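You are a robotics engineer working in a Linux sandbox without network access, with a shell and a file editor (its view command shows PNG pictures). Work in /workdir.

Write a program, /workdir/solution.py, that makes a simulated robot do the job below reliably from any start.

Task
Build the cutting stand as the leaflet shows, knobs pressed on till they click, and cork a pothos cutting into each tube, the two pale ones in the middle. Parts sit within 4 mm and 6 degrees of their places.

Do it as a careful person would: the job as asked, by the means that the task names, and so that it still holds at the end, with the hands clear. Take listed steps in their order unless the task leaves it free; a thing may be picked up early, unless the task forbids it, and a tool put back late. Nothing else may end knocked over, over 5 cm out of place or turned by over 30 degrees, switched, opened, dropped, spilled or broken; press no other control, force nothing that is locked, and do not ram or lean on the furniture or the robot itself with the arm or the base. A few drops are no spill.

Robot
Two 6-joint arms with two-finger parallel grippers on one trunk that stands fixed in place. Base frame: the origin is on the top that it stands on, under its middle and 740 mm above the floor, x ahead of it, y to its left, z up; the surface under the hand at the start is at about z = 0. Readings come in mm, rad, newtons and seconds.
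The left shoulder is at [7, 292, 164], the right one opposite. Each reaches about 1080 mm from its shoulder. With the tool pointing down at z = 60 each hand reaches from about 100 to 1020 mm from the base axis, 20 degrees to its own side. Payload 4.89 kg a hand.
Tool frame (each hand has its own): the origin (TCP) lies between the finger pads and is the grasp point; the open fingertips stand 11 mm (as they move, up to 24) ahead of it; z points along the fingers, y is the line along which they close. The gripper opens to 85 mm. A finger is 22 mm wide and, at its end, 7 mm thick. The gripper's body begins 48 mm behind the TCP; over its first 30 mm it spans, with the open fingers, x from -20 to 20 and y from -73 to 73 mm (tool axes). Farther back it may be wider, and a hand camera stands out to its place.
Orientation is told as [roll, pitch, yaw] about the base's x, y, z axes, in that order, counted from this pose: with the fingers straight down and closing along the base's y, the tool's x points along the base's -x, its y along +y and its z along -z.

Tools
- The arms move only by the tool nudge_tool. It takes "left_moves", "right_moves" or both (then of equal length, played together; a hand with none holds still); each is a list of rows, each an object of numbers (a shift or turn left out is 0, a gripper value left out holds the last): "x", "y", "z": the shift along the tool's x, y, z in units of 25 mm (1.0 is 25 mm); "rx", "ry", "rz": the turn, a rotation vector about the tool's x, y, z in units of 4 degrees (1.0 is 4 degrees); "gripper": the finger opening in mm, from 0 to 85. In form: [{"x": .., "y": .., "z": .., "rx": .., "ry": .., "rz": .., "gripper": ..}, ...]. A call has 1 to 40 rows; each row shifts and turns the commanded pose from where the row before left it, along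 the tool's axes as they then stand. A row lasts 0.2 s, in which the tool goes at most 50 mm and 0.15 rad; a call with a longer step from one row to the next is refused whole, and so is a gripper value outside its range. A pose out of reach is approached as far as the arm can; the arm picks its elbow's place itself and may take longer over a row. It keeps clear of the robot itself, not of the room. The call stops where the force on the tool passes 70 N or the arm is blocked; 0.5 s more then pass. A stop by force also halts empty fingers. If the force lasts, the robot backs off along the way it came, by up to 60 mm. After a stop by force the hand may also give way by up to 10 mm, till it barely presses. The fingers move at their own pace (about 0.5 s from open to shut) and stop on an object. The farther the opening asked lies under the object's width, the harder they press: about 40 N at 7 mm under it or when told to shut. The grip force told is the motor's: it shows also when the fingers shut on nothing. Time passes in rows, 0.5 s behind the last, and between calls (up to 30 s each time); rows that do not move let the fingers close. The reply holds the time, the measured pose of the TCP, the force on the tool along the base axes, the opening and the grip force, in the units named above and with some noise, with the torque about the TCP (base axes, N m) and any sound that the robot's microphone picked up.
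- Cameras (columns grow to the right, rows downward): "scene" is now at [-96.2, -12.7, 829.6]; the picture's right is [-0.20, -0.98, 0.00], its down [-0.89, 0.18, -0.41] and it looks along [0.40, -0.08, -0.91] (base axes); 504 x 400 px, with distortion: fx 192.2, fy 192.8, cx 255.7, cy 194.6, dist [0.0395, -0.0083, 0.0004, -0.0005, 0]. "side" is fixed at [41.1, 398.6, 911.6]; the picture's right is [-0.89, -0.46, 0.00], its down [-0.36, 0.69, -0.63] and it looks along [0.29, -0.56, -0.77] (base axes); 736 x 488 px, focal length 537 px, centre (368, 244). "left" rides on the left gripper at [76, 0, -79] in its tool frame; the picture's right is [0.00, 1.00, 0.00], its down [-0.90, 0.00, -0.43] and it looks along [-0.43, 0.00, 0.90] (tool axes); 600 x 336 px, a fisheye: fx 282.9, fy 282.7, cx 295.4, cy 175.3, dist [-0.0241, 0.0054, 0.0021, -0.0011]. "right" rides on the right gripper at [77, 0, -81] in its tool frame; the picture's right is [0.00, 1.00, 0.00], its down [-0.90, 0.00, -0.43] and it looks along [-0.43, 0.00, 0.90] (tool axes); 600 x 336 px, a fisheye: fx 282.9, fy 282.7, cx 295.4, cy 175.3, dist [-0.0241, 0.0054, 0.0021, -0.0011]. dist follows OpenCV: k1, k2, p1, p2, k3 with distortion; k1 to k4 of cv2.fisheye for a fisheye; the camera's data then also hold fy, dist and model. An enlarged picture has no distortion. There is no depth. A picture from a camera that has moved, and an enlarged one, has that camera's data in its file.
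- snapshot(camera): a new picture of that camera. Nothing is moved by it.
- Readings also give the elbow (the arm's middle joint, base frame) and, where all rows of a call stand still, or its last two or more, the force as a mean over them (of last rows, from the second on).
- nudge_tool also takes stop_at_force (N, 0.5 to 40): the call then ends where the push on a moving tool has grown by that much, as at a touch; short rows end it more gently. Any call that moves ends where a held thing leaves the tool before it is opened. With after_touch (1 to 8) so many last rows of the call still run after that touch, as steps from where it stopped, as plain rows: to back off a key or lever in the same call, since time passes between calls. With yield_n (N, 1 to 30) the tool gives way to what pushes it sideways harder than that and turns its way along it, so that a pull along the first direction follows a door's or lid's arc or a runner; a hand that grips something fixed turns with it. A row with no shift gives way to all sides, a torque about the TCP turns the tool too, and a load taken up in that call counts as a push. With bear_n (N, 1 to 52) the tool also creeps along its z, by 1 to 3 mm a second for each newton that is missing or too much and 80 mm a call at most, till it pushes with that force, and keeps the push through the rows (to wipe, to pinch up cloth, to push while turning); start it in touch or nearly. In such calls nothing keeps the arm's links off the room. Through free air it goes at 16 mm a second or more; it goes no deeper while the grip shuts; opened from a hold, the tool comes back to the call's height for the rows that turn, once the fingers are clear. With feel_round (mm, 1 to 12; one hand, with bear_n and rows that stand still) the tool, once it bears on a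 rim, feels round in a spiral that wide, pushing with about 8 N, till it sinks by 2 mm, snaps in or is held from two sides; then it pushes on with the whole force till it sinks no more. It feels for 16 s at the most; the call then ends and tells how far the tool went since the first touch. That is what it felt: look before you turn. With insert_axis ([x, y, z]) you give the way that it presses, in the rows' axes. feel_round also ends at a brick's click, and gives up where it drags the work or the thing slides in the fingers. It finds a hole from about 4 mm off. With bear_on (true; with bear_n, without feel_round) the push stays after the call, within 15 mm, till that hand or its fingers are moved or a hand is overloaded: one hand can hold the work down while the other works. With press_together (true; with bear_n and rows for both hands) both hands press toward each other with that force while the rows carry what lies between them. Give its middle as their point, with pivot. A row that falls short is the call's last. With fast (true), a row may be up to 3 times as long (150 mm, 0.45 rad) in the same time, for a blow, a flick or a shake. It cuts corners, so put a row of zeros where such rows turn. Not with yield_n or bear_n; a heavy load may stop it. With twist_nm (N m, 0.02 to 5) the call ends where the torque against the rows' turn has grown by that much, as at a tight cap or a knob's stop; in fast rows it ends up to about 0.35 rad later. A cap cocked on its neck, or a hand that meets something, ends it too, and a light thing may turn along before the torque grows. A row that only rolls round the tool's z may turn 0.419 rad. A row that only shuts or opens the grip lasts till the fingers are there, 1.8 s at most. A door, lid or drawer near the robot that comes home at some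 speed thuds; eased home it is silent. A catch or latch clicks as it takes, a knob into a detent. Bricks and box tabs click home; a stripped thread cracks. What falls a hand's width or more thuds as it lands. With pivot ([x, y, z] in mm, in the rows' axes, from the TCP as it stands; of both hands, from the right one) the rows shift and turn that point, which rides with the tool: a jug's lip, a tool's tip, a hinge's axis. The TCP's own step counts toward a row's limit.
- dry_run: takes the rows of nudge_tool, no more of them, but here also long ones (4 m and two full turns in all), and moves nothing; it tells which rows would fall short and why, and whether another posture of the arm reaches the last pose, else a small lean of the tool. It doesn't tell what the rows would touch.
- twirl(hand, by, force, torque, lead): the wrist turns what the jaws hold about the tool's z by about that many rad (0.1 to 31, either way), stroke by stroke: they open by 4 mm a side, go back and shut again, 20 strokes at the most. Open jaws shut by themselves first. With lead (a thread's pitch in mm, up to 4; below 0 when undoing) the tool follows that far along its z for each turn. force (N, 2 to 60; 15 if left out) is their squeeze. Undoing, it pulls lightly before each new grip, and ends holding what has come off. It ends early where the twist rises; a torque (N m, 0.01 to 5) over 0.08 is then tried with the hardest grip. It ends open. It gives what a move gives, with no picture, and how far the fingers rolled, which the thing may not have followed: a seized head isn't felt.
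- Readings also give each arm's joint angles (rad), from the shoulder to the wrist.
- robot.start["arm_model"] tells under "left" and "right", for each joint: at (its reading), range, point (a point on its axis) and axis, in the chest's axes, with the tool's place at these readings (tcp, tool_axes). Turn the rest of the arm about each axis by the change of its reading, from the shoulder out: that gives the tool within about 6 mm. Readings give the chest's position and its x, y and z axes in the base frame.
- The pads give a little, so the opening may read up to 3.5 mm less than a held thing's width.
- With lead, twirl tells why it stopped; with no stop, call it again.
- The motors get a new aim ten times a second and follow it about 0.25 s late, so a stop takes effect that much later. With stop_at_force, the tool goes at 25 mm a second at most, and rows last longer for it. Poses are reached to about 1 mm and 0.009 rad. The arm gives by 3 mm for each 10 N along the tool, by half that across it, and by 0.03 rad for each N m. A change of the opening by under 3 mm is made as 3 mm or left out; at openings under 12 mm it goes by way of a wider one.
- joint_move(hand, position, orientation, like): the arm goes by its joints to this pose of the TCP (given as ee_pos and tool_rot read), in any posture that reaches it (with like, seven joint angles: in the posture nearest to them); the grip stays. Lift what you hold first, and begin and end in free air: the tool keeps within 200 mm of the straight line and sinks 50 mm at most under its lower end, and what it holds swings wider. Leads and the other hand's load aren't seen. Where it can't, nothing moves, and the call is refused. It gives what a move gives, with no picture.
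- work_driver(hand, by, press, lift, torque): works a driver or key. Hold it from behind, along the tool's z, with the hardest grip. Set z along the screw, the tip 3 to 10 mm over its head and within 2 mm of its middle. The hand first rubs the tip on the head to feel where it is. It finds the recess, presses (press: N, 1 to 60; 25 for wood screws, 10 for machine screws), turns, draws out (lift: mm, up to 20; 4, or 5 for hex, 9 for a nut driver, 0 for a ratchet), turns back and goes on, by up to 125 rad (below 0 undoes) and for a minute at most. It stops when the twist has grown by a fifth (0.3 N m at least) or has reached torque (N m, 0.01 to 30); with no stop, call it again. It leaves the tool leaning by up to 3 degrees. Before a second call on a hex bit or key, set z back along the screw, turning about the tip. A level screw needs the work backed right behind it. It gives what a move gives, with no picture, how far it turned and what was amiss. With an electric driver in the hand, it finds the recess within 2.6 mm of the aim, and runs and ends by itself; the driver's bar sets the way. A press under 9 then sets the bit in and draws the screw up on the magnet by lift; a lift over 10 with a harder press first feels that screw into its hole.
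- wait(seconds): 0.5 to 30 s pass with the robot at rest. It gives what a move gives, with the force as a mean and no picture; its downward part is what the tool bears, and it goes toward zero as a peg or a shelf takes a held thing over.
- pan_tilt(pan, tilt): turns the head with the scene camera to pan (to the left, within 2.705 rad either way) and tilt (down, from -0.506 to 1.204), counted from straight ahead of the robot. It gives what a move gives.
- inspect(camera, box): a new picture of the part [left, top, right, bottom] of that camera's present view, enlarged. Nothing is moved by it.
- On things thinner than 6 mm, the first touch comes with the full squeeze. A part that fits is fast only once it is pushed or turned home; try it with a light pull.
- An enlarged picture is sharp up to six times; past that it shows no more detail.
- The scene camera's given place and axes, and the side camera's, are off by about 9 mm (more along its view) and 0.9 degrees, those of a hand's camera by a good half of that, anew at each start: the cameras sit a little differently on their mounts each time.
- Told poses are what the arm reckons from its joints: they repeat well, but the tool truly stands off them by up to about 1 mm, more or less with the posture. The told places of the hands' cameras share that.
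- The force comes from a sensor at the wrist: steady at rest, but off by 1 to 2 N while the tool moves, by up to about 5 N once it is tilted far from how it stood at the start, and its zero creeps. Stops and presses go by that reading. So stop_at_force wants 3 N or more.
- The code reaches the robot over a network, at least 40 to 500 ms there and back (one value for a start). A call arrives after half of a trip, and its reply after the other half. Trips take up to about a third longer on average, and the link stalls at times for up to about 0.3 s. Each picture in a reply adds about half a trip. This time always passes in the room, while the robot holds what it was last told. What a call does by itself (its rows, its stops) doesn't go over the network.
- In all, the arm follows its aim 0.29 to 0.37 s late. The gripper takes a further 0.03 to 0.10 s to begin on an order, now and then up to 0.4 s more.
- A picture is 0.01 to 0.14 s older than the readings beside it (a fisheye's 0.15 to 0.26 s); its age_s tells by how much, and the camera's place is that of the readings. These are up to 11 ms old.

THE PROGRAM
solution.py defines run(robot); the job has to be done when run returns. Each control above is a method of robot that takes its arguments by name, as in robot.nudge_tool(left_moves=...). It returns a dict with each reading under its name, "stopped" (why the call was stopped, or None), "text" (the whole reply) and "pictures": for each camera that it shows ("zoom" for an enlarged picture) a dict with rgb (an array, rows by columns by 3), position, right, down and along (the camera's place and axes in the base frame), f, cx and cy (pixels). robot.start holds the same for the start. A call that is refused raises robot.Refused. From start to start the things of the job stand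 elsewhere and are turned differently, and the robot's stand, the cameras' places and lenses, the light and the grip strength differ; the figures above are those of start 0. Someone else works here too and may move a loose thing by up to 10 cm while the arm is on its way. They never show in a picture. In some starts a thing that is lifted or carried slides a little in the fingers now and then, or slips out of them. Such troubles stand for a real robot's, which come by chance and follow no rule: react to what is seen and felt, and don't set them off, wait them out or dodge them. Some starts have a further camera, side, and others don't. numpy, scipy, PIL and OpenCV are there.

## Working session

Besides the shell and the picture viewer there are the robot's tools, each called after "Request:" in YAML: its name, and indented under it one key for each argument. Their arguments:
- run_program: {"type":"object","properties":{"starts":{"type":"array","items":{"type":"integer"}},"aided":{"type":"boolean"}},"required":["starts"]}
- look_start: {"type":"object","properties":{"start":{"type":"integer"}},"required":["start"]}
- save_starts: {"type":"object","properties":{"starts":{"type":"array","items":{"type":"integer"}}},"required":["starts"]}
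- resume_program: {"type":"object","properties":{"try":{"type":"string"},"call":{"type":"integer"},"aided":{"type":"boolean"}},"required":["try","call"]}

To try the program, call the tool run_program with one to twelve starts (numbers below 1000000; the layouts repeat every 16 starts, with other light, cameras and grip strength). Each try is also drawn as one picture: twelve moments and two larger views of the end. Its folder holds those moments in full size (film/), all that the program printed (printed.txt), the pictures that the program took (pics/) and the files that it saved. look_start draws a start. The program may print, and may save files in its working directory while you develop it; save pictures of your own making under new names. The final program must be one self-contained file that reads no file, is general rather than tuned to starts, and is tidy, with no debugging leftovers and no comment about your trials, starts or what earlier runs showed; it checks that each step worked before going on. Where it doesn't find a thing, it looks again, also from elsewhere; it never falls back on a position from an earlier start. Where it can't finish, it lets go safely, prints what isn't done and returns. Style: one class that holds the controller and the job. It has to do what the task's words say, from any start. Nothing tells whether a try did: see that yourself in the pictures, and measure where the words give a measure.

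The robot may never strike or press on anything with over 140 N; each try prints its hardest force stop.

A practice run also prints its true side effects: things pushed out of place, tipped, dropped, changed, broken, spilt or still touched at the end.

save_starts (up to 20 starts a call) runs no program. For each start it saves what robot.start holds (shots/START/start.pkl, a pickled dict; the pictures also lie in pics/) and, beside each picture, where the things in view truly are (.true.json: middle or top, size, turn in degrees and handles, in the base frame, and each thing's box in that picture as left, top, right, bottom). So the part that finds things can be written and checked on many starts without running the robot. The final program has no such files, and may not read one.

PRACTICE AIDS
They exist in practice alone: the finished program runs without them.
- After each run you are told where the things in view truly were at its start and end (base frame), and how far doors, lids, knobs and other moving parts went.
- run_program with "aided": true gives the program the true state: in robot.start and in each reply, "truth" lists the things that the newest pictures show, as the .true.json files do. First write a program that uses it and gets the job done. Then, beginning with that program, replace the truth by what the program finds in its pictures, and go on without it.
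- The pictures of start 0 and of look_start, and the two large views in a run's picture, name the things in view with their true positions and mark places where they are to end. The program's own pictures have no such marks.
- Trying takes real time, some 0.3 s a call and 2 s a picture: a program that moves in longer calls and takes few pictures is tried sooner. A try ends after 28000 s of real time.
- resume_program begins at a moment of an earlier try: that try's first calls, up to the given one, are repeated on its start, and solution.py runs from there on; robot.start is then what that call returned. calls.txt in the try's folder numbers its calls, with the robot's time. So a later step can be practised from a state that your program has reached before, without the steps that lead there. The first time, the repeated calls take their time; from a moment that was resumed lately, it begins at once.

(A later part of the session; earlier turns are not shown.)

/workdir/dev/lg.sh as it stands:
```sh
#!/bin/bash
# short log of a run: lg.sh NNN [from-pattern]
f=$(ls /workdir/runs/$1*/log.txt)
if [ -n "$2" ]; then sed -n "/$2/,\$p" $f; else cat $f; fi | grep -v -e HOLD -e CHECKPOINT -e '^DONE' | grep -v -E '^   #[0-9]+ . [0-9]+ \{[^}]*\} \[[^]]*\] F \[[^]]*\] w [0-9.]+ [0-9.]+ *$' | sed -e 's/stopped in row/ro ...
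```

```bash
cd /workdir; W=190 dev/lg.sh 031_start1 | head -120
```

```text
  discover upright [(0.92, '(467.2 -126.0 9.0|z -0.20 -0.98 0.00|yaw -101.3)'), (0.81, '(459.9 28.9 9.0|z -0.07 1.00 0.00|yaw 93.8)'), (0.51, '(728.6 385.4 22.9|z -0.74 -0.66 0.14|yaw -48.4)
  discover knob [(0.92, '(99.7 105.9 0.0|z 0.00 0.00 1.00|yaw 0.0)'), (0.88, '(154.1 41.9 0.0|z 0.00 0.00 1.00|yaw 0.0)'), (0.24, '(456.5 -324.3 0.0|z 0.00 0.00 1.00|yaw -0.0)'), (0.14, '(55
    corked 0.06 0.85 0.17
    corked 0.04 0.81 0.17
    corked 0.04 0.77 0.12
    corked 0.23 0.76 1.0
  discover cutting [(0.91, '(221.8 -371.6 13.6|z -0.77 0.63 0.09|yaw 50.0)'), (0.76, '(297.3 -259.6 14.5|z 0.98 -0.16 0.13|yaw -40.9)'), (0.59, '(461.0 -319.8 101.3|z 0.00 0.00 1.00|yaw 0.1)
  examine cutting 15 (570.1 -304.2 13.2|z -0.67 0.73 0.12|yaw -47.3) 0.96 [0.4 0.3]
  * holder 0  (353.0 -320.1 0.0|z 0.00 0.00 1.00|yaw 0.1) 
  * rack 1  (291.9 184.5 0.0|z 0.00 0.00 1.00|yaw 0.2) 
  * plinth 2  (359.0 -60.9 0.0|z 0.00 0.00 1.00|yaw 91.8) 
  * rail 7  (227.7 -69.6 0.0|z 0.00 0.00 1.00|yaw 91.1) 
  * upright 8  (467.2 -126.0 9.0|z -0.20 -0.98 0.00|yaw -101.3) 
  * upright 9  (459.9 28.9 9.0|z -0.07 1.00 0.00|yaw 93.8) 
  * knob 10  (99.7 105.9 0.0|z 0.00 0.00 1.00|yaw 0.0) 
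  * knob 11  (154.1 41.9 0.0|z 0.00 0.00 1.00|yaw 0.0) 
  * cutting 12 pale (221.8 -371.6 13.6|z -0.77 0.63 0.09|yaw -39.4) 
  * cutting 13 dark (297.3 -259.6 14.5|z 0.98 -0.16 0.13|yaw 170.9) 
  * cutting 14 pale (461.0 -319.8 101.3|z 0.00 0.00 1.00|yaw 5.2) holder 0
  * cutting 15 dark (570.1 -304.2 13.2|z -0.67 0.73 0.12|yaw -47.3) 
   #59 r 18 {} [307.1, -378.4, 132.5] F [1.3, 3.1, 0.0] w 85.1 0.1 the right upper arm leant on something, up to 82 N / hardest press of base, trunk or arm so far: 77 N / stops so far: 1 / r
  examine cutting 13 (296.9 -259.8 15.5|z 0.98 -0.15 0.14|yaw 170.9) 0.93 [1.  0.8]
ASIDE cutting 13 False
RAKE cutting 13 None
ASIDE cutting 13 False
RAKE cutting 13 None
ASIDE cutting 13 False
RAKE cutting 13 None
ASIDE cutting 13 False
RAKE cutting 13 None
STEP 0
  examine upright 9 (459.4 28.7 9.0|z -0.07 1.00 0.00|yaw 93.9) 0.96 [0.5 0.1]
  reach upright 9 right w 36 58 tilt 60 (455.2 91.6 28.1|z 0.03 -0.50 -0.87|yaw -86.1) score 3.15 [ 0.  0. 60.]
  in place 0.99
   #70 r 10 {'stop_at_force': 10} [454.0, 92.0, 27.6] F [-0.6, -2.2, 0.2] w 57.9 0.0 hardest press of base, trunk or arm so far: 77 N / stops so far: 1
   #71 r 1 {} [453.9, 92.0, 27.6] F [-0.3, -2.2, 0.8] w 36.0 32.8 hardest press of base, trunk or arm so far: 77 N / stops so far: 1
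  track plinth 2 0.5 [-0.05  0.02 -0.15]
   #76 r 2 {'stop_at_force': 8} [363.2, -197.1, 111.1] F [0.0, -3.3, -1.6] w 36.0 32.0 hardest press of base, trunk or arm so far: 77 N / stops so far: 1
   #77 r 15 {'stop_at_force': 8} [363.2, -197.5, 92.8] F [0.0, -3.4, -0.4] w 36.0 31.9 hardest press of base, trunk or arm so far: 77 N / stops so far: 1 / row 12 (right hand): FORCE
  left to go 1.3
   #78 r 1 {} [363.2, -197.5, 92.7] F [-0.2, -3.1, -1.3] w 57.9 0.0 hardest press of base, trunk or arm so far: 77 N / stops so far: 1
  seated upright 9 1 0.84 [-0.7 -0.4 -0.1  0.2 -0.   0.1]
STEP 1
  examine upright 8 (467.3 -125.8 9.0|z -0.20 -0.98 0.00|yaw -101.6) 0.95 [0.3 0.2]
  examine cutting 15 (570.0 -304.1 13.3|z -0.67 0.73 0.12|yaw -47.3) 0.95 [0.2 0.1]
ASIDE cutting 15 True
  reach cutting 15 right w 27 49 tilt 110 (569.5 -303.5 28.4|z -0.31 0.33 -0.89|yaw -47.3) score 1.17 [ 0.  0. 60.]
  in place 0.96
   #93 r 10 {'stop_at_force': 5} [568.6, -303.8, 27.4] F [0.4, 0.9, 0.5] w 48.8 0.1 hardest press of base, trunk or arm so far: 77 N / stops so far: 1
   #94 r 1 {} [568.8, -303.8, 27.5] F [0.3, 0.9, 0.5] w 32.8 0.1 hardest press of base, trunk or arm so far: 77 N / stops so far: 1
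   #95 r 1 {} [568.8, -303.8, 27.4] F [0.5, 0.9, 0.7] w 30.1 0.0 hardest press of base, trunk or arm so far: 77 N / stops so far: 1
   #96 r 1 {} [568.8, -303.8, 27.4] F [0.3, 1.1, 0.6] w 26.9 0.0 hardest press of base, trunk or arm so far: 77 N / stops so far: 1
   #97 r 1 {} [568.8, -303.9, 27.7] F [0.1, 1.2, 0.2] w 24.3 2.3 hardest press of base, trunk or arm so far: 77 N / stops so far: 1 / row 1 (right hand): the held thing left the tool; 
   #102 r 10 {'stop_at_force': 4} [540.4, -409.5, 28.8] F [0.6, -0.1, 0.9] w 24.3 2.1 hardest press of base, trunk or arm so far: 77 N / stops so far: 1
   #103 r 1 {} [540.4, -409.5, 28.8] F [0.6, -0.3, 0.9] w 48.8 0.1 hardest press of base, trunk or arm so far: 77 N / stops so far: 1
  set down cutting 15 (540.0 -410.0 17.0|z 0.70 0.70 0.12|yaw -135.0)
  examine upright 8 (466.6 -125.6 9.0|z -0.19 -0.98 0.00|yaw -101.2) 0.94 [0.7 0.3]
ASIDE upright 8 True
  reach upright 8 left w 36 58 tilt 90 (456.5 -176.7 25.6|z 0.00 0.00 -1.00|yaw 78.8) score 1.38 [ 0.  0. 60.]
  in place 0.96
   #112 l 11 {'stop_at_force': 10} [456.2, -175.9, 26.0] F [-0.5, -0.6, 1.0] w 58.4 0.1 hardest press of base, trunk or arm so far: 77 N / stops so far: 1
   #113 l 1 {} [456.2, -175.9, 26.1] F [-0.1, -0.5, 0.4] w 36.0 32.0 hardest press of base, trunk or arm so far: 77 N / stops so far: 1
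   #117 l 10 {'stop_at_force': 4} [119.4, -100.3, 25.9] F [-0.5, -0.6, 0.7] w 36.0 32.5 hardest press of base, trunk or arm so far: 77 N / stops so far: 1 / row 10 (left hand): FORCE
   #118 l 1 {} [119.3, -100.2, 25.8] F [-0.5, 0.0, 0.4] w 57.9 0.1 hardest press of base, trunk or arm so far: 77 N / stops so far: 1
  set down upright 8 (120.0 -50.0 9.0|z -0.00 -1.00 0.00|yaw -90.0)
  examine upright 8 (118.1 -49.1 9.0|z 0.00 -1.00 0.00|yaw -89.9) 0.98 [2.1 0.1]
ASIDE upright 8 True
  reach upright 8 left w 36 58 tilt 90 (118.1 -101.1 25.6|z -0.00 -0.00 -1.00|yaw 90.1) score 1.83 [ 0.  0. 60.]
  in place 0.94
   #128 l 10 {'stop_at_force': 10} [117.6, -101.8, 25.2] F [-0.1, 0.1, -0.3] w 57.9 0.0 hardest press of base, trunk or arm so far: 77 N / stops so far: 1
   #129 l 1 {} [118.4, -102.0, 25.2] F [0.0, -0.3, 0.2] w 36.0 32.7 hardest press of base, trunk or arm so far: 77 N / stops so far: 1
   #133 l 10 {'stop_at_force': 4} [120.2, -103.9, 24.9] F [-0.5, -0.3, 0.4] w 36.0 32.6 hardest press of base, trunk or arm so far: 77 N / stops so far: 1 / row 10 (left hand): FORCE
   #134 l 1 {} [120.1, -103.9, 24.8] F [-0.3, -0.4, 0.0] w 57.9 0.0 hardest press of base, trunk or arm so far: 77 N / stops so far: 1
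  set down upright 8 (120.0 -50.0 9.0|z -0.00 -1.00 0.00|yaw -90.0)
  examine upright 8 (119.4 -51.0 9.0|z -0.00 -1.00 0.00|yaw -90.2) 0.96 [1.1 0.2]
ASIDE upright 8 True
  reach upright 8 left w 36 58 tilt 90 (119.2 -103.0 25.6|z -0.00 -0.00 -1.00|yaw 89.8) score 1.89 [ 0.  0. 60.]
  in place 0.97
   #144 l 10 {'stop_at_force': 10} [119.7, -102.5, 26.1] F [0.3, -0.1, -0.4] w 57.9 0.0 hardest press of base, trunk or arm so far: 77 N / stops so far: 1
   #145 l 1 {} [119.6, -102.5, 26.2] F [0.4, 0.1, 0.0] w 36.0 32.1 hardest press of base, trunk or arm so far: 77 N / stops so far: 1
   #149 l 10 {'stop_at_force': 4} [120.2, -101.0, 26.2] F [-1.3, -0.7, -0.1] w 36.0 32.2 hardest press of base, trunk or arm so far: 77 N / stops so far: 1 / row 10 (left hand): FORCE
   #150 l 1 {} [120.2, -101.0, 26.2] F [-1.1, -0.6, 0.2] w 57.9 0.1 hardest press of base, trunk or arm so far: 77 N / stops so far: 1
  set down upright 8 (120.0 -50.0 9.0|z -0.00 -1.00 0.00|yaw -90.0)
  examine upright 8 (119.4 -49.7 9.0|z -0.00 -1.00 0.00|yaw -90.1) 0.97 [0.7 0.1]
ASIDE upright 8 True
  reach upright 8 left w 36 58 tilt 90 (119.3 -101.7 25.6|z -0.00 0.00 -1.00|yaw 89.9) score 1.89 [ 0.  0. 60.]
  in place 0.96
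   #160 l 10 {'stop_at_force': 10} [120.0, -102.0, 25.6] F [-0.9, 0.2, 0.2] w 57.9 0.1 hardest press of base, trunk or arm so far: 77 N / stops so far: 1
   #161 l 1 {} [120.0, -102.0, 25.8] F [-0.7, 0.7, 0.5] w 36.0 32.5 hardest press of base, trunk or arm so far: 77 N / stops so far: 1
   #165 l 10 {'stop_at_force': 4} [120.8, -102.6, 26.1] F [0.1, 0.4, -0.2] w 36.0 31.9 hardest press of base, trunk or arm so far: 77 N / stops so far: 1 / row 10 (left hand): FORCE
   #166 l 1 {} [120.8, -102.7, 26.0] F [-0.1, 0.4, -0.2] w 57.9 0.1 hardest press of base, trunk or arm so far: 77 N / stops so far: 1
  set down upright 8 (120.0 -50.0 9.0|z -0.00 -1.00 0.00|yaw -90.0)
  examine upright 8 (119.9 -50.0 9.0|z -0.00 -1.00 0.00|yaw -90.1) 0.95 [0.1 0.1]
ASIDE upright 8 True
  reach upright 8 left w 36 58 tilt 90 (119.8 -102.0 25.6|z -0.00 0.00 -1.00|yaw 89.9) score 1.9 [ 0.  0. 60.]
  in place 0.94
   #176 l 10 {'stop_at_force': 10} [119.4, -102.2, 25.1] F [-0.8, 0.1, 0.3] w 57.9 0.0 hardest press of base, trunk or arm so far: 77 N / stops so far: 1
   #177 l 1 {} [119.3, -102.1, 25.1] F [-0.6, 0.6, 0.5] w 36.0 32.5 hardest press of base, trunk or arm so far: 77 N / stops so far: 1
   #181 l 10 {'stop_at_force': 4} [119.6, -102.4, 25.0] F [0.5, 0.2, 0.4] w 36.0 32.3 hardest press of base, trunk or arm so far: 77 N / stops so far: 1 / row 10 (left hand): FORCE
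   #182 l 1 {} [119.6, -102.4, 24.9] F [0.0, 0.1, -0.4] w 57.9 0.1 hardest press of base, trunk or arm so far: 77 N / stops so far: 1
  set down upright 8 (120.0 -50.0 9.0|z -0.00 -1.00 0.00|yaw -90.0)
  examine upright 8 (118.7 -50.2 9.0|z -0.01 -1.00 0.00|yaw -90.4) 0.96 [1.3 0.4]
ASIDE upright 8 True
  reach upright 8 left w 36 58 tilt 90 (118.4 -102.2 25.6|z -0.00 0.00 -1.00|yaw 89.6) score 1.87 [ 0.  0. 60.]
  in place 0.97
   #192 l 11 {'stop_at_force': 10} [118.6, -102.2, 26.3] F [-0.5, 0.2, 0.5] w 57.9 0.1 hardest press of base, trunk or arm so far: 77 N / stops so far: 1
   #193 l 1 {} [118.5, -102.2, 26.3] F [-0.7, 0.3, 0.5] w 36.0 32.2 hardest press of base, trunk or arm so far: 77 N / stops so far: 1
   #197 l 10 {'stop_at_force': 4} [119.9, -101.8, 26.2] F [-0.2, -0.3, 0.5] w 36.0 32.4 hardest press of base, trunk or arm so far: 77 N / stops so far: 1 / row 10 (left hand): FORCE
   #198 l 1 {} [119.8, -101.8, 26.2] F [-0.2, -0.2, 0.0] w 57.9 0.0 hardest press of base, trunk or arm so far: 77 N / stops so far: 1
  set down upright 8 (120.0 -50.0 9.0|z -0.00 -1.00 0.00|yaw -90.0)
  examine upright 8 (119.0 -49.6 9.0|z -0.01 -1.00 0.00|yaw -90.3) 0.97 [1.1 0.3]
ASIDE upright 8 True
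  reach upright 8 left w 36 58 tilt 90 (118.8 -101.6 25.6|z -0.00 0.00 -1.00|yaw 89.7) score 1.88 [ 0.  0. 60.]
  in place 0.97
   #208 l 10 {'stop_at_force': 10} [118.5, -101.2, 24.7] F [-1.3, 1.0, 0.2] w 57.9 0.0 hardest press of base, trunk or arm so far: 77 N / stops so far: 1
   #209 l 1 {} [118.4, -101.2, 24.8] F [-1.6, 0.4, 0.4] w 36.0 31.9 hardest press of base, trunk or arm so far: 77 N / stops so far: 1
   #213 l 10 {'stop_at_force': 4} [119.8, -100.9, 24.9] F [-0.9, 1.1, 1.0] w 36.0 32.1 hardest press of base, trunk or arm so far: 77 N / stops so far: 1 / row 10 (left hand): FORCE
   #214 l 1 {} [119.8, -100.9, 24.8] F [-0.6, 0.9, 0.8] w 57.9 0.2 hardest press of base, trunk or arm so far: 77 N / stops so far: 1
  set down upright 8 (120.0 -50.0 9.0|z -0.00 -1.00 0.00|yaw -90.0)
  examine upright 8 (118.9 -49.2 9.0|z 0.00 -1.00 0.00|yaw -89.9) 0.95 [1.4 0.1]
```

```bash
cd /workdir; W=170 dev/lg.sh 031_start0 | grep -v -e 'track' -e 'in place' | head -170
```

```text
  discover upright [(0.86, '(453.9 -137.1 9.0|z 0.22 -0.98 0.00|yaw -77.3)'), (0.79, '(423.4 -52.8 9.0|z -0.03 1.00 0.00|yaw 91.5)'), (0.32, '(460.5 -284.7 21.4|z 0.35 -0
  discover knob [(0.89, '(60.4 89.6 0.0|z 0.00 0.00 1.00|yaw -0.0)'), (0.75, '(162.0 -32.9 0.0|z 0.00 0.00 1.00|yaw -0.1)'), (0.26, '(437.0 -315.1 0.0|z 0.00 0.00 1.00|ya
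    corked 0.1 0.76 0.28
    corked 0.1 0.81 0.06
    corked 0.07 0.82 0.12
    corked 0.12 0.75 0.12
  discover cutting [(0.9, '(352.0 -460.5 16.7|z 0.99 0.04 0.14|yaw 97.3)'), (0.82, '(458.0 -279.0 25.5|z -0.33 -0.94 0.05|yaw -19.2)'), (0.7, '(440.7 -486.1 12.8|z -0.39 
  examine cutting 14 (440.6 -485.6 13.2|z -0.39 -0.92 0.12|yaw 66.9) 0.94 [0.6 0.5]
  examine cutting 15 (193.8 -365.4 89.8|z 0.02 0.02 1.00|yaw -135.6) 0.9 [0.3 1.2]
  * holder 0  (346.5 -325.0 0.0|z 0.00 0.00 1.00|yaw 2.6) 
  * rack 1  (321.9 207.9 0.0|z 0.00 0.00 1.00|yaw 0.8) 
  * plinth 2  (336.2 -37.5 0.0|z 0.00 0.00 1.00|yaw 90.8) 
  * rail 7  (234.6 -58.8 0.0|z 0.00 0.00 1.00|yaw 92.4) 
  * upright 8  (453.9 -137.1 9.0|z 0.22 -0.98 0.00|yaw -77.3) 
  * upright 9  (423.4 -52.8 9.0|z -0.03 1.00 0.00|yaw 91.5) 
  * knob 10  (60.4 89.6 0.0|z 0.00 0.00 1.00|yaw -0.0) 
  * knob 11  (162.0 -32.9 0.0|z 0.00 0.00 1.00|yaw -0.1) 
  * cutting 12 pale (352.0 -460.5 16.7|z 0.99 0.04 0.14|yaw -177.6) 
  * cutting 13 dark (458.0 -279.0 25.5|z -0.33 -0.94 0.05|yaw 70.7) 
  * cutting 14 pale (440.6 -485.6 13.2|z -0.39 -0.92 0.12|yaw 67.2) 
  * cutting 15 dark (193.8 -365.4 89.8|z 0.02 0.02 1.00|yaw -136.2) 
  examine cutting 13 (457.6 -279.0 25.4|z -0.33 -0.94 0.06|yaw 70.8) 0.84 [0.4 0.4]
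ASIDE cutting 13 True
RAKE cutting 13 -1.13
  reach cutting 13 left w 14 14 tilt 100 (468.3 -248.4 42.5|z -0.08 -0.22 -0.97|yaw 70.8) score -1.13 [-16.  19.   0.]
  examine cutting 13 (444.3 -261.9 27.2|z -0.21 -0.97 0.11|yaw 72.1) 0.48 [4.2 7.3]
ASIDE cutting 13 True
  reach cutting 13 right w 27 49 tilt 110 (440.7 -263.3 39.6|z 0.14 -0.48 -0.86|yaw 71.9) score 0.79 [12. 54.  3.]
   #90 r 4 {} [448.7, -224.9, 41.5] F [1.2, -0.9, -0.9] w 27.9 0.0 row 3 (right hand): the held thing left the tool; 
  FORGET cutting 13 [ 449. -225.    0.]
STEP 0
  examine upright 9 (423.0 -52.8 9.0|z -0.02 1.00 0.00|yaw 91.2) 0.91 [0.4 0.3]
  reach upright 9 right w 36 45.0 tilt 60 (421.3 24.2 28.1|z 0.01 -0.50 -0.87|yaw -88.8) score 2.59 [ 0.  0. 60.]
   #106 r 15 {'stop_at_force': 8} [338.0, -173.0, 104.3] F [1.3, -1.5, 0.6] w 36.0 39.5 row 14 (right hand): FORCE
  left to go -0.9
  seated upright 9 1 0.81 [-0.1 -0.3  0.3  0.1  0.1  0. ]
STEP 1
  examine upright 8 (460.7 -133.9 9.0|z 0.31 -0.95 0.00|yaw -71.7) 0.85 [7.5 5.6]
ASIDE upright 8 True
  reach upright 8 right w 36 58 tilt 90 (477.0 -183.3 25.6|z 0.00 -0.00 -1.00|yaw 108.3) score 1.79 [ 0.  0. 60.]
  grasp failed
  examine upright 8 (460.6 -133.8 9.0|z 0.32 -0.95 0.00|yaw -71.3) 0.84 [0.1 0.4]
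ASIDE upright 8 True
  reach upright 8 left w 36 58 tilt 90 (477.2 -183.1 25.6|z -0.00 -0.00 -1.00|yaw 108.7) score 1.78 [ 0.  0. 60.]
  grasp failed
  examine upright 8 (461.0 -133.9 9.0|z 0.32 -0.95 0.00|yaw -71.3) 0.92 [0.4 0. ]
ASIDE upright 8 True
  reach upright 8 right w 36 58 tilt 72 (479.6 -189.0 28.0|z -0.10 0.29 -0.95|yaw 108.7) score 1.41 [ 0.  0. 60.]
  grasp failed
  examine upright 8 (460.7 -133.8 9.0|z 0.32 -0.95 0.00|yaw -71.4) 0.88 [0.2 0.1]
ASIDE upright 8 True
  reach upright 8 left w 36 58 tilt 72 (479.3 -188.9 28.0|z -0.10 0.29 -0.95|yaw 108.6) score 1.4 [ 0.  0. 60.]
   #151 l 10 {'stop_at_force': 4} [522.3, 171.1, 30.1] F [0.8, -0.5, 0.5] w 36.0 39.5 row 10 (left hand): FORCE
  set down upright 8 (480.0 130.0 9.0|z 0.71 0.71 0.00|yaw 45.0)
  examine upright 8 (480.1 127.3 9.0|z 0.71 0.71 0.00|yaw 45.1) 0.83 [2.7 0.1]
  reach upright 8 left w 36 58 tilt 60 (524.6 172.0 28.1|z -0.35 -0.35 -0.87|yaw -134.9) score 3.02 [ 0.  0. 60.]
   #167 l 15 {'stop_at_force': 8} [334.6, 97.3, 107.2] F [-1.1, -2.0, 1.7] w 36.0 39.1 row 6 (left hand): FORCE
  left to go 16.6
   #168 l 2 {'bear_n': 10, 'feel_round': 5, 'insert_axis': [0.8659266112878228, -0.0020006789632344146, 0.5001670732338086]} [334.5, 98.7, 90.9] F [-1.2, -2.1, 1.5] w 36.
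   #169 l 5 {'stop_at_force': 8} [334.6, 98.6, 90.9] F [-1.6, -1.6, 1.3] w 36.0 39.2 row 3 (left hand): FORCE
  left to go 0.3
  seated upright 8 1 0.79 [ 0.7  0.4 -1.  -0.3  0.2  0.2]
STEP 2
  examine rail 7 (234.9 -57.9 0.0|z 0.00 0.00 1.00|yaw 92.4) 1.0 [0.9 0. ]
  reach rail 7 left w 46 68 tilt 0 (234.9 -57.9 24.3|z 0.00 0.00 -1.00|yaw -87.6) score 3.63 [ 0.  0. 60.]
   #186 l 20 {'stop_at_force': 8} [336.8, -37.5, 137.5] F [0.9, 0.0, 1.3] w 45.9 39.0 row 20 (left hand): FORCE
  left to go -0.1
  seated rail 7 1 0.74 [ 0.8  0.2  0.4 -0.3  0.2  0. ]
STEP 3
    knob [0.78, 0.39, 0.41, 0.56, 0.54, 0.37, 0.41]
    bore 1.0 -0.26 0.95
    bore 0.45 0.14 1.0
    bore 0.45 0.1 1.0
  examine knob 11 (163.6 -32.6 -0.0|z 0.00 0.00 1.00|yaw -0.0) 0.78 [1.6 0.1]
  reach knob 11 right w 24 46 tilt 0 (163.6 -32.6 30.0|z 0.00 0.00 -1.00|yaw -60.0) score 4.0 [ 0.  0. 60.]
   #206 r 12 {'stop_at_force': 8} [337.9, -193.2, 158.6] F [-1.1, -0.4, 1.5] w 23.7 39.0 row 10 (right hand): FORCE
  left to go 1.4
   #210 r 8 {'stop_at_force': 4} [338.1, -193.2, 174.8] F [-1.0, -1.1, 1.1] w 12.9 0.2 row 8 (right hand): FORCE
  touch 0.0
   #211 r 12 {'stop_at_force': 40} [337.8, -192.1, 173.6] F [-0.7, -1.3, 3.1] w 12.9 0.4 heard: snap / row 12 (right hand): FORCE
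   #213 r 4 {'stop_at_force': 4} [339.3, -193.0, 173.8] F [-1.3, -1.2, 1.9] w 12.9 0.1 row 4 (right hand): FORCE
  pressed -1.0
STEP 4
    knob [0.79, 0.59, 0.42, 0.35, 0.35, 0.46, 0.49]
    bore 1.0 -0.24 0.75
    bore 0.46 0.05 1.0
    bore 0.72 0.02 1.0
  examine knob 10 (61.5 89.7 -0.0|z 0.00 0.00 1.00|yaw -0.1) 0.79 [1.1 0.1]
  reach knob 10 left w 24 46 tilt 20 (65.0 93.2 32.6|z -0.24 -0.24 -0.94|yaw 44.9) score 3.78 [ 0.  0. 60.]
   #231 l 12 {'stop_at_force': 8} [335.6, 122.4, 162.1] F [0.3, 0.4, 2.6] w 23.1 38.8 row 11 (left hand): FORCE
  left to go 1.4
   #235 l 8 {'stop_at_force': 4} [335.5, 117.5, 174.9] F [0.0, -0.4, 2.7] w 13.5 0.0 row 8 (left hand): FORCE
  touch 0.1
   #236 l 12 {'stop_at_force': 40} [335.7, 116.8, 173.8] F [-0.2, -0.3, 3.2] w 13.5 0.3 heard: snap / row 12 (left hand): FORCE
   #238 l 4 {'stop_at_force': 4} [334.5, 118.3, 173.8] F [0.2, -0.3, 1.9] w 13.5 0.1 row 4 (left hand): FORCE
  pressed -1.0
STEP 5
  follow rack 1 (322.0 208.2 0.0|z 0.00 0.00 1.00|yaw 1.0) 0.88 [0.3 0.2]
  reach tube 3 left w 25 47 tilt 0 (238.0 206.7 157.0|z 0.00 0.00 -1.00|yaw -44.0) score 4.0 [ 0.  0. 60.]
   #253 l 27 {'stop_at_force': 8} [336.7, -137.7, 161.0] F [1.2, -0.7, 1.3] w 24.0 19.8 row 27 (left hand): FORCE
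  left to go -0.3
   #257 l 8 {'stop_at_force': 4} [337.5, -135.9, 179.4] F [0.4, -0.8, 2.0] w 12.9 0.1 row 8 (left hand): FORCE
  touch 0.1
STEP 6
  follow rack 1 (322.4 207.6 0.0|z 0.00 0.00 1.00|yaw 1.0) 0.85 [0.7 0. ]
  reach tube 4 left w 25 47 tilt 0 (294.4 207.1 157.0|z 0.00 0.00 -1.00|yaw -44.0) score 4.0 [ 0.  0. 60.]
   #272 l 27 {'stop_at_force': 8} [337.8, -72.5, 161.9] F [0.0, -1.0, 1.5] w 24.0 20.0 row 27 (left hand): FORCE
  left to go -0.2
   #276 l 8 {'stop_at_force': 4} [337.2, -69.6, 179.4] F [0.4, 0.0, 1.9] w 12.9 0.1 row 8 (left hand): FORCE
  touch 0.1
STEP 7
  follow rack 1 (322.8 207.8 0.0|z 0.00 0.00 1.00|yaw 0.9) 0.92 [0.4 0.1]
  reach tube 5 left w 25 47 tilt 0 (350.8 208.2 157.0|z 0.00 0.00 -1.00|yaw -44.1) score 4.0 [ 0.  0. 60.]
   #291 l 27 {'stop_at_force': 8} [335.8, -4.4, 160.6] F [0.3, -0.7, -0.1] w 24.0 19.4 row 27 (left hand): FORCE
  left to go -0.7
   #295 l 8 {'stop_at_force': 4} [336.0, -4.8, 179.3] F [0.3, -0.2, 1.6] w 12.9 0.0 row 8 (left hand): FORCE
  touch 0.0
STEP 8
  follow rack 1 (322.5 207.8 0.0|z 0.00 0.00 1.00|yaw 0.9) 0.96 [0.3 0. ]
  reach tube 6 left w 25 47 tilt 0 (406.5 209.1 157.0|z 0.00 0.00 -1.00|yaw -74.1) score 4.0 [ 0.  0. 60.]
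   #310 l 27 {'stop_at_force': 8} [336.4, 61.9, 160.4] F [0.9, -0.6, 1.9] w 24.0 19.4 row 27 (left hand): FORCE
  left to go -0.3
   #314 l 8 {'stop_at_force': 4} [335.4, 61.7, 179.4] F [0.4, -0.3, 2.1] w 12.9 0.5 row 8 (left hand): FORCE
  touch 0.1
STEP 9
  examine cutting 15 (194.2 -365.7 89.7|z 0.03 0.01 1.00|yaw -136.2) 0.89 [0.5 0.8]
ASIDE cutting 15 False
RAKE cutting 15 None
ASIDE cutting 15 False
RAKE cutting 15 None
ASIDE cutting 15 False
RAKE cutting 15 None
ASIDE cutting 15 False
RAKE cutting 15 None
ASIDE cutting 15 False
RAKE cutting 15 None
ASIDE cutting 15 False
RAKE cutting 15 None
ASIDE cutting 15 False
RAKE cutting 15 None
ASIDE cutting 15 False
RAKE cutting 15 None
ASIDE cutting 15 False
RAKE cutting 15 None
ASIDE cutting 15 False
RAKE cutting 15 None
ASIDE cutting 15 False
RAKE cutting 15 None
ASIDE cutting 15 False
RAKE cutting 15 None
STEP 10
  examine cutting 12 (351.9 -460.4 15.8|z 0.99 0.04 0.15|yaw -177.6) 0.93 [0.9 0.2]
  reach cutting 12 right w 27 49 tilt 68 (363.5 -456.1 31.9|z -0.23 -0.25 -0.94|yaw 176.4) score 3.26 [ 0.  0. 60.]
   #335 r 1 {} [362.6, -455.2, 32.4] F [-1.3, -0.6, 1.5] w 24.3 3.8 row 1 (right hand): the held thing left the tool; 
  see hold 3 0.57 [-3.   0.1  2.6  0.2  5.  -2. ] [(0.49, 0), (0.47, 3), (0.51, 3), (0.31, 14), (0.57, 5), (0.18, 39), (0.22, 38)]
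   #347 r 19 {'stop_at_force': 4} [316.4, -10.6, 171.7] F [-2.7, -0.4, 0.4] w 24.0 3.5 row 19 (right hand): FORCE
  left to go 7.1
  follow plinth 2 (335.9 -37.3 0.0|z 0.00 0.00 1.00|yaw 90.9) 0.68 [1.1 0.2]
  see hold 3 0.01 [ 0. -0.  0. -0. -0. -0.] [(0.01, 0), (0.03, 12), (0.03, 12), (0.02, 24), (0.02, 25), (0.03, 38), (0.0, 39)]
   #363 r 19 {'stop_at_force': 4} [355.4, -13.7, 190.6] F [-4.2, 0.4, 0.7] w 23.7 1.8 row 16 (right hand): FORCE
  left to go 26.0
  follow plinth 2 (336.2 -37.4 0.0|z 0.00 0.00 1.00|yaw 90.8) 0.72 [0.1 0.7]
  see hold 3 0.0 [-5.7  4.4 -3.1 -0.1 -0.1  0.3] [(0.0, 0), (0.0, 14), (0.0, 12), (0.0, 27), (0.02, 24), (0.02, 38), (0.06, 39)]
   #379 r 19 {'stop_at_force': 4} [346.7, -21.2, 185.8] F [-5.4, 0.9, 0.4] w 23.7 1.7 row 17 (right hand): FORCE
  left to go 21.2
  follow plinth 2 (335.9 -37.3 0.0|z 0.00 0.00 1.00|yaw 90.8) 0.78 [0.3 0. ]
   #388 r 10 {'stop_at_force': 4} [179.7, -73.5, 81.8] F [-1.4, -0.5, 1.0] w 23.7 1.4 row 3 (right hand): FORCE
  set down cutting 12 (180.0 -80.0 17.0|z 0.00 0.99 0.12|yaw -90.0)
  examine cutting 12 (180.0 -80.0 17.0|z 0.00 0.99 0.12|yaw -90.0) 0.0 [0. 0.]
  FORGET cutting 12 [180. -80.  17.]
```

View /workdir/runs/031_start0/film.png

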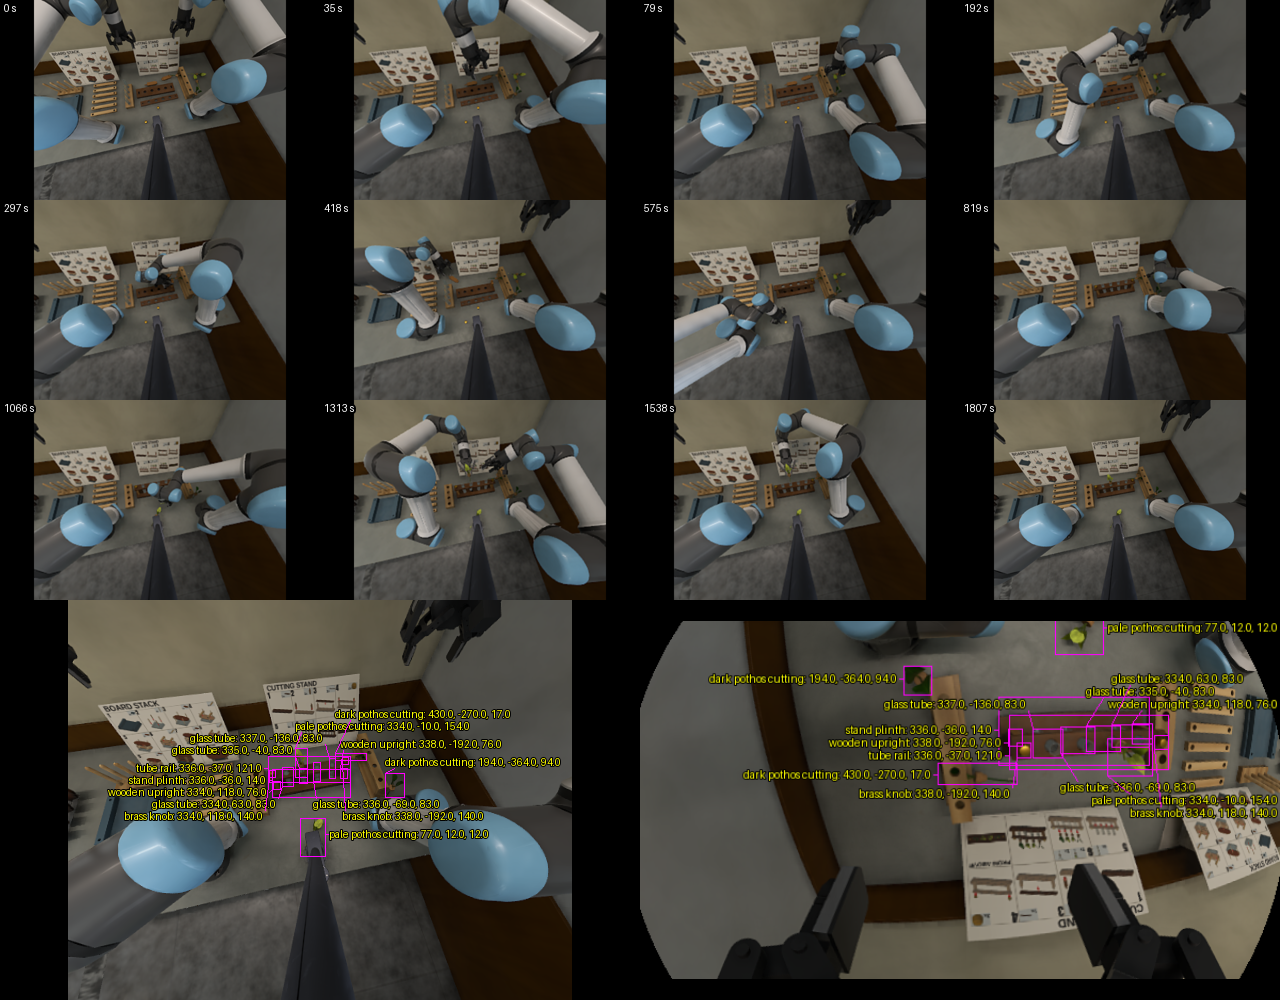

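```bash
cd /workdir; W=170 dev/lg.sh 031_start0 "FORGET cutting 12"| grep -v -e 'track' -e 'in place' -e corked | head -70; sed -n '/ASIDE cutting 13/,/FORGET cutting 13/p' runs/031_start0/log.txt | cut -c1-200; grep -B3 'grasp failed' runs/031_start0/log.txt | cut -c1-170
```

```text
  FORGET cutting 12 [180. -80.  17.]
  discover cutting []
  examine cutting 14 (442.2 -486.3 13.5|z -0.39 -0.91 0.12|yaw 67.2) 0.91 [1.8 0.5]
ASIDE cutting 14 True
  reach cutting 14 right w 27 49 tilt 110 (441.9 -487.1 28.6|z -0.18 -0.41 -0.89|yaw -113.3) score 0.77 [ 0.  0. 60.]
  set down cutting 14 (180.0 -140.0 17.0|z -0.00 -0.99 0.12|yaw 90.0)
  examine cutting 14 (179.7 -139.4 13.6|z 0.00 -0.99 0.12|yaw 90.0) 0.92 [3.5 0.3]
  reach cutting 14 left w 27 49 tilt 78 (179.7 -148.5 27.9|z -0.00 0.09 -1.00|yaw 90.3) score 3.14 [ 0.  0. 60.]
   #436 l 20 {} [323.7, 3.3, 267.4] F [-0.4, 0.7, 1.5] w 24.0 1.6 row 20 (left hand): the held thing left the tool; 
  see hold 3 0.32 [ 1.2  0.1 -0.7 -0.3 -1.8  0.4] [(0.31, 0), (0.32, 2), (0.19, 3), (0.27, 5), (0.05, 24), (0.05, 38), (0.06, 38)]
   #445 l 19 {'stop_at_force': 4} [324.5, 1.0, 186.8] F [-0.8, 0.9, 2.4] w 24.0 1.9 row 17 (left hand): FORCE
  left to go 19.9
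  follow plinth 2 (336.5 -37.9 0.0|z 0.00 0.00 1.00|yaw 90.7) 0.76 [0.8 0.1]
  see hold 3 0.23 [-0.6  1.3  1.2  0.2  6.1 -1.3] [(0.14, 3), (0.0, 5), (0.23, 6), (0.0, 13), (0.19, 11), (0.03, 37), (0.0, 38)]
  see hold 3 0.26 [-5.4 -0.9 -3.9 -0.  -4.4  0.7] [(0.08, 1), (0.26, 4), (0.14, 3), (0.26, 6), (0.08, 24), (0.04, 39), (0.13, 38)]
  see hold 3 0.25 [-1.   0.5  4.2  0.1  4.9 -0.8] [(0.22, 1), (0.17, 3), (0.25, 5), (0.21, 14), (0.09, 24), (0.04, 38), (0.08, 38)]
   #475 l 19 {'stop_at_force': 4} [319.8, -2.2, 185.0] F [-0.9, 0.6, 2.9] w 24.0 1.8 row 16 (left hand): FORCE
  left to go 26.4
  follow plinth 2 (336.5 -38.0 0.0|z 0.00 0.00 1.00|yaw 90.6) 0.74 [0.1 0.1]
  no put
  set down cutting 14 (150.0 100.0 17.0|z 0.70 -0.70 0.12|yaw 135.0)
  examine cutting 14 (150.9 96.7 13.8|z 0.69 -0.71 0.12|yaw 135.0) 0.89 [4.7 1. ]
  reach cutting 14 left w 27 49 tilt 62 (159.8 87.5 27.1|z -0.25 0.26 -0.93|yaw 134.0) score 3.88 [ 0.  0. 60.]
  see hold 3 0.31 [-0.8  0.9  1.6  0.2  2.3 -0.4] [(0.29, 1), (0.2, 4), (0.31, 2), (0.15, 9), (0.0, 24), (0.0, 38), (0.0, 38)]
   #511 l 19 {'stop_at_force': 4} [350.1, -3.8, 191.0] F [-1.8, -0.8, 3.1] w 24.0 2.1 row 17 (left hand): FORCE
  left to go 21.5
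  follow plinth 2 (335.8 -37.8 0.0|z 0.00 0.00 1.00|yaw 90.7) 0.78 [0.4 0.1]
  see hold 3 0.37 [-5.8 -1.3 -5.3 -1.3 -2.   2.4] [(0.26, 2), (0.37, 3), (0.25, 5), (0.21, 14), (0.27, 9), (0.03, 38), (0.2, 38)]
  see hold 3 0.53 [ 0.1  1.  -0.2 -0.4 -0.  -0.7] [(0.51, 2), (0.53, 1), (0.35, 6), (0.36, 3), (0.22, 24), (0.05, 37), (0.25, 38)]
   #536 l 19 {'stop_at_force': 4} [345.9, -3.4, 191.2] F [-1.1, 0.1, 0.3] w 24.3 3.4 row 15 (left hand): FORCE
  left to go 28.7
  follow plinth 2 (336.2 -38.0 0.0|z 0.00 0.00 1.00|yaw 90.7) 0.73 [0.4 0.1]
  see hold 3 0.16 [ 1.3  0.5 -2.3  2.7 -5.7 -4.5] [(0.0, 2), (0.0, 2), (0.0, 5), (0.16, 8), (0.0, 24), (0.02, 38), (0.08, 38)]
   #552 l 19 {'stop_at_force': 4} [325.5, -4.7, 175.8] F [-0.2, 0.6, 2.7] w 24.0 2.2 row 18 (left hand): FORCE
  left to go 13.3
  follow plinth 2 (336.3 -38.0 0.0|z 0.00 0.00 1.00|yaw 90.7) 0.72 [0.2 0.3]
  set down cutting 14 (150.0 100.0 17.0|z 0.70 -0.70 0.12|yaw 135.0)
  examine cutting 14 (149.5 96.7 13.2|z 0.72 -0.68 0.11|yaw 134.9) 0.89 [5.1 1.8]
  reach cutting 14 right w 27 49 tilt 62 (159.5 87.2 28.8|z -0.27 0.25 -0.93|yaw 136.7) score 3.68 [ 0.  0. 60.]
  see hold 3 0.41 [-0.1  0.6  0.5  0.  -0.2 -0.1] [(0.41, 0), (0.39, 2), (0.4, 2), (0.41, 6), (0.18, 26), (0.05, 38), (0.0, 38)]
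   #589 r 19 {'stop_at_force': 4} [349.9, -4.5, 175.8] F [-2.2, 1.7, 1.7] w 24.3 3.3 row 19 (right hand): FORCE
  left to go 5.4
  seated cutting 14 1 0.77 [-0.  -0.1  0.5  0.   0.   0. ]
STEP 11
  search cutting [181. -84.  18.]
  discover cutting [(0.63, '(72.5 6.5 13.8|z 0.67 -0.74 0.05|yaw 41.5)')]
  examine cutting 29 (72.0 6.8 13.0|z 0.72 -0.69 0.08|yaw 133.1) 0.94 [1. 5.]
ASIDE cutting 29 False
RAKE cutting 29 None
ASIDE cutting 29 False
RAKE cutting 29 None
ASIDE cutting 29 False
RAKE cutting 29 None
ASIDE cutting 29 False
RAKE cutting 29 None
ASIDE cutting 29 False
RAKE cutting 29 None
ASIDE cutting 29 False
RAKE cutting 29 None
ASIDE cutting 29 False
RAKE cutting 29 None
ASIDE cutting 29 False
RAKE cutting 29 None
ASIDE cutting 29 False
RAKE cutting 29 None
ASIDE cutting 29 False
RAKE cutting 29 None
ASIDE cutting 29 False
RAKE cutting 29 None
ASIDE cutting 29 False
ASIDE cutting 13 True
RAKE cutting 13 -1.13
  reach cutting 13 left w 14 14 tilt 100 (468.3 -248.4 42.5|z -0.08 -0.22 -0.97|yaw 70.8) score -1.13 [-16.  19.   0.]
  in place 0.98
   #70 l 10 {'stop_at_force': 5} [467.3, -248.2, 42.3] F [0.6, 0.3, 0.5] w 14.1 0.0 
   #71 l 5 {'stop_at_force': 6} [451.5, -229.7, 42.8] F [0.7, -0.1, -0.1] w 14.1 0.1 
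   #72 l 1 {} [451.0, -229.8, 42.7] F [0.7, 0.0, -0.4] w 14.1 0.0 
  examine cutting 13 (444.3 -261.9 27.2|z -0.21 -0.97 0.11|yaw 72.1) 0.48 [4.2 7.3]
ASIDE cutting 13 True
  reach cutting 13 right w 27 49 tilt 110 (440.7 -263.3 39.6|z 0.14 -0.48 -0.86|yaw 71.9) score 0.79 [12. 54.  3.]
  in place 0.91
   #83 r 10 {'stop_at_force': 5} [440.1, -262.4, 39.4] F [1.1, -0.4, -1.0] w 49.2 0.0 
   #84 r 1 {} [440.1, -262.5, 39.3] F [1.1, -0.6, -0.9] w 33.3 0.1 
   #85 r 1 {} [440.1, -262.5, 39.3] F [1.1, -0.5, -1.0] w 30.0 0.0 
   #86 r 1 {} [440.1, -262.3, 39.7] F [1.8, -0.9, -0.1] w 25.2 0.9 
  HOLD0 cutting 13 89 [-0.3303, -0.0885, -0.9397, 6.9328, 0.2588, -0.9659, 0.0, -0.0, -0.9077, -0.2432, 0.342, 11.2982]
   #90 r 4 {} [448.7, -224.9, 41.5] F [1.2, -0.9, -0.9] w 27.9 0.0 stopped in row 3 (right hand): the held thing left the tool; the commanded pose is now the measured one
  FORGET cutting 13 [ 449. -225.    0.]
  reach upright 8 right w 36 58 tilt 90 (477.0 -183.3 25.6|z 0.00 -0.00 -1.00|yaw 108.3) score 1.79 [ 0.  0. 60.]
  in place 0.96
   #116 r 10 {'stop_at_force': 10} [476.3, -183.6, 26.8] F [-0.8, 0.4, 4.1] w 57.9 0.8 
  grasp failed
--
  reach upright 8 left w 36 58 tilt 90 (477.2 -183.1 25.6|z -0.00 -0.00 -1.00|yaw 108.7) score 1.78 [ 0.  0. 60.]
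  in place 0.94
   #126 l 10 {'stop_at_force': 10} [479.4, -182.0, 26.8] F [0.2, 1.6, 5.5] w 57.9 1.5 
  grasp failed
--
  reach upright 8 right w 36 58 tilt 72 (479.6 -189.0 28.0|z -0.10 0.29 -0.95|yaw 108.7) score 1.41 [ 0.  0. 60.]
  in place 0.99
   #136 r 10 {'stop_at_force': 10} [478.6, -189.5, 29.4] F [-1.7, -0.4, 4.7] w 58.8 1.3 
  grasp failed
```

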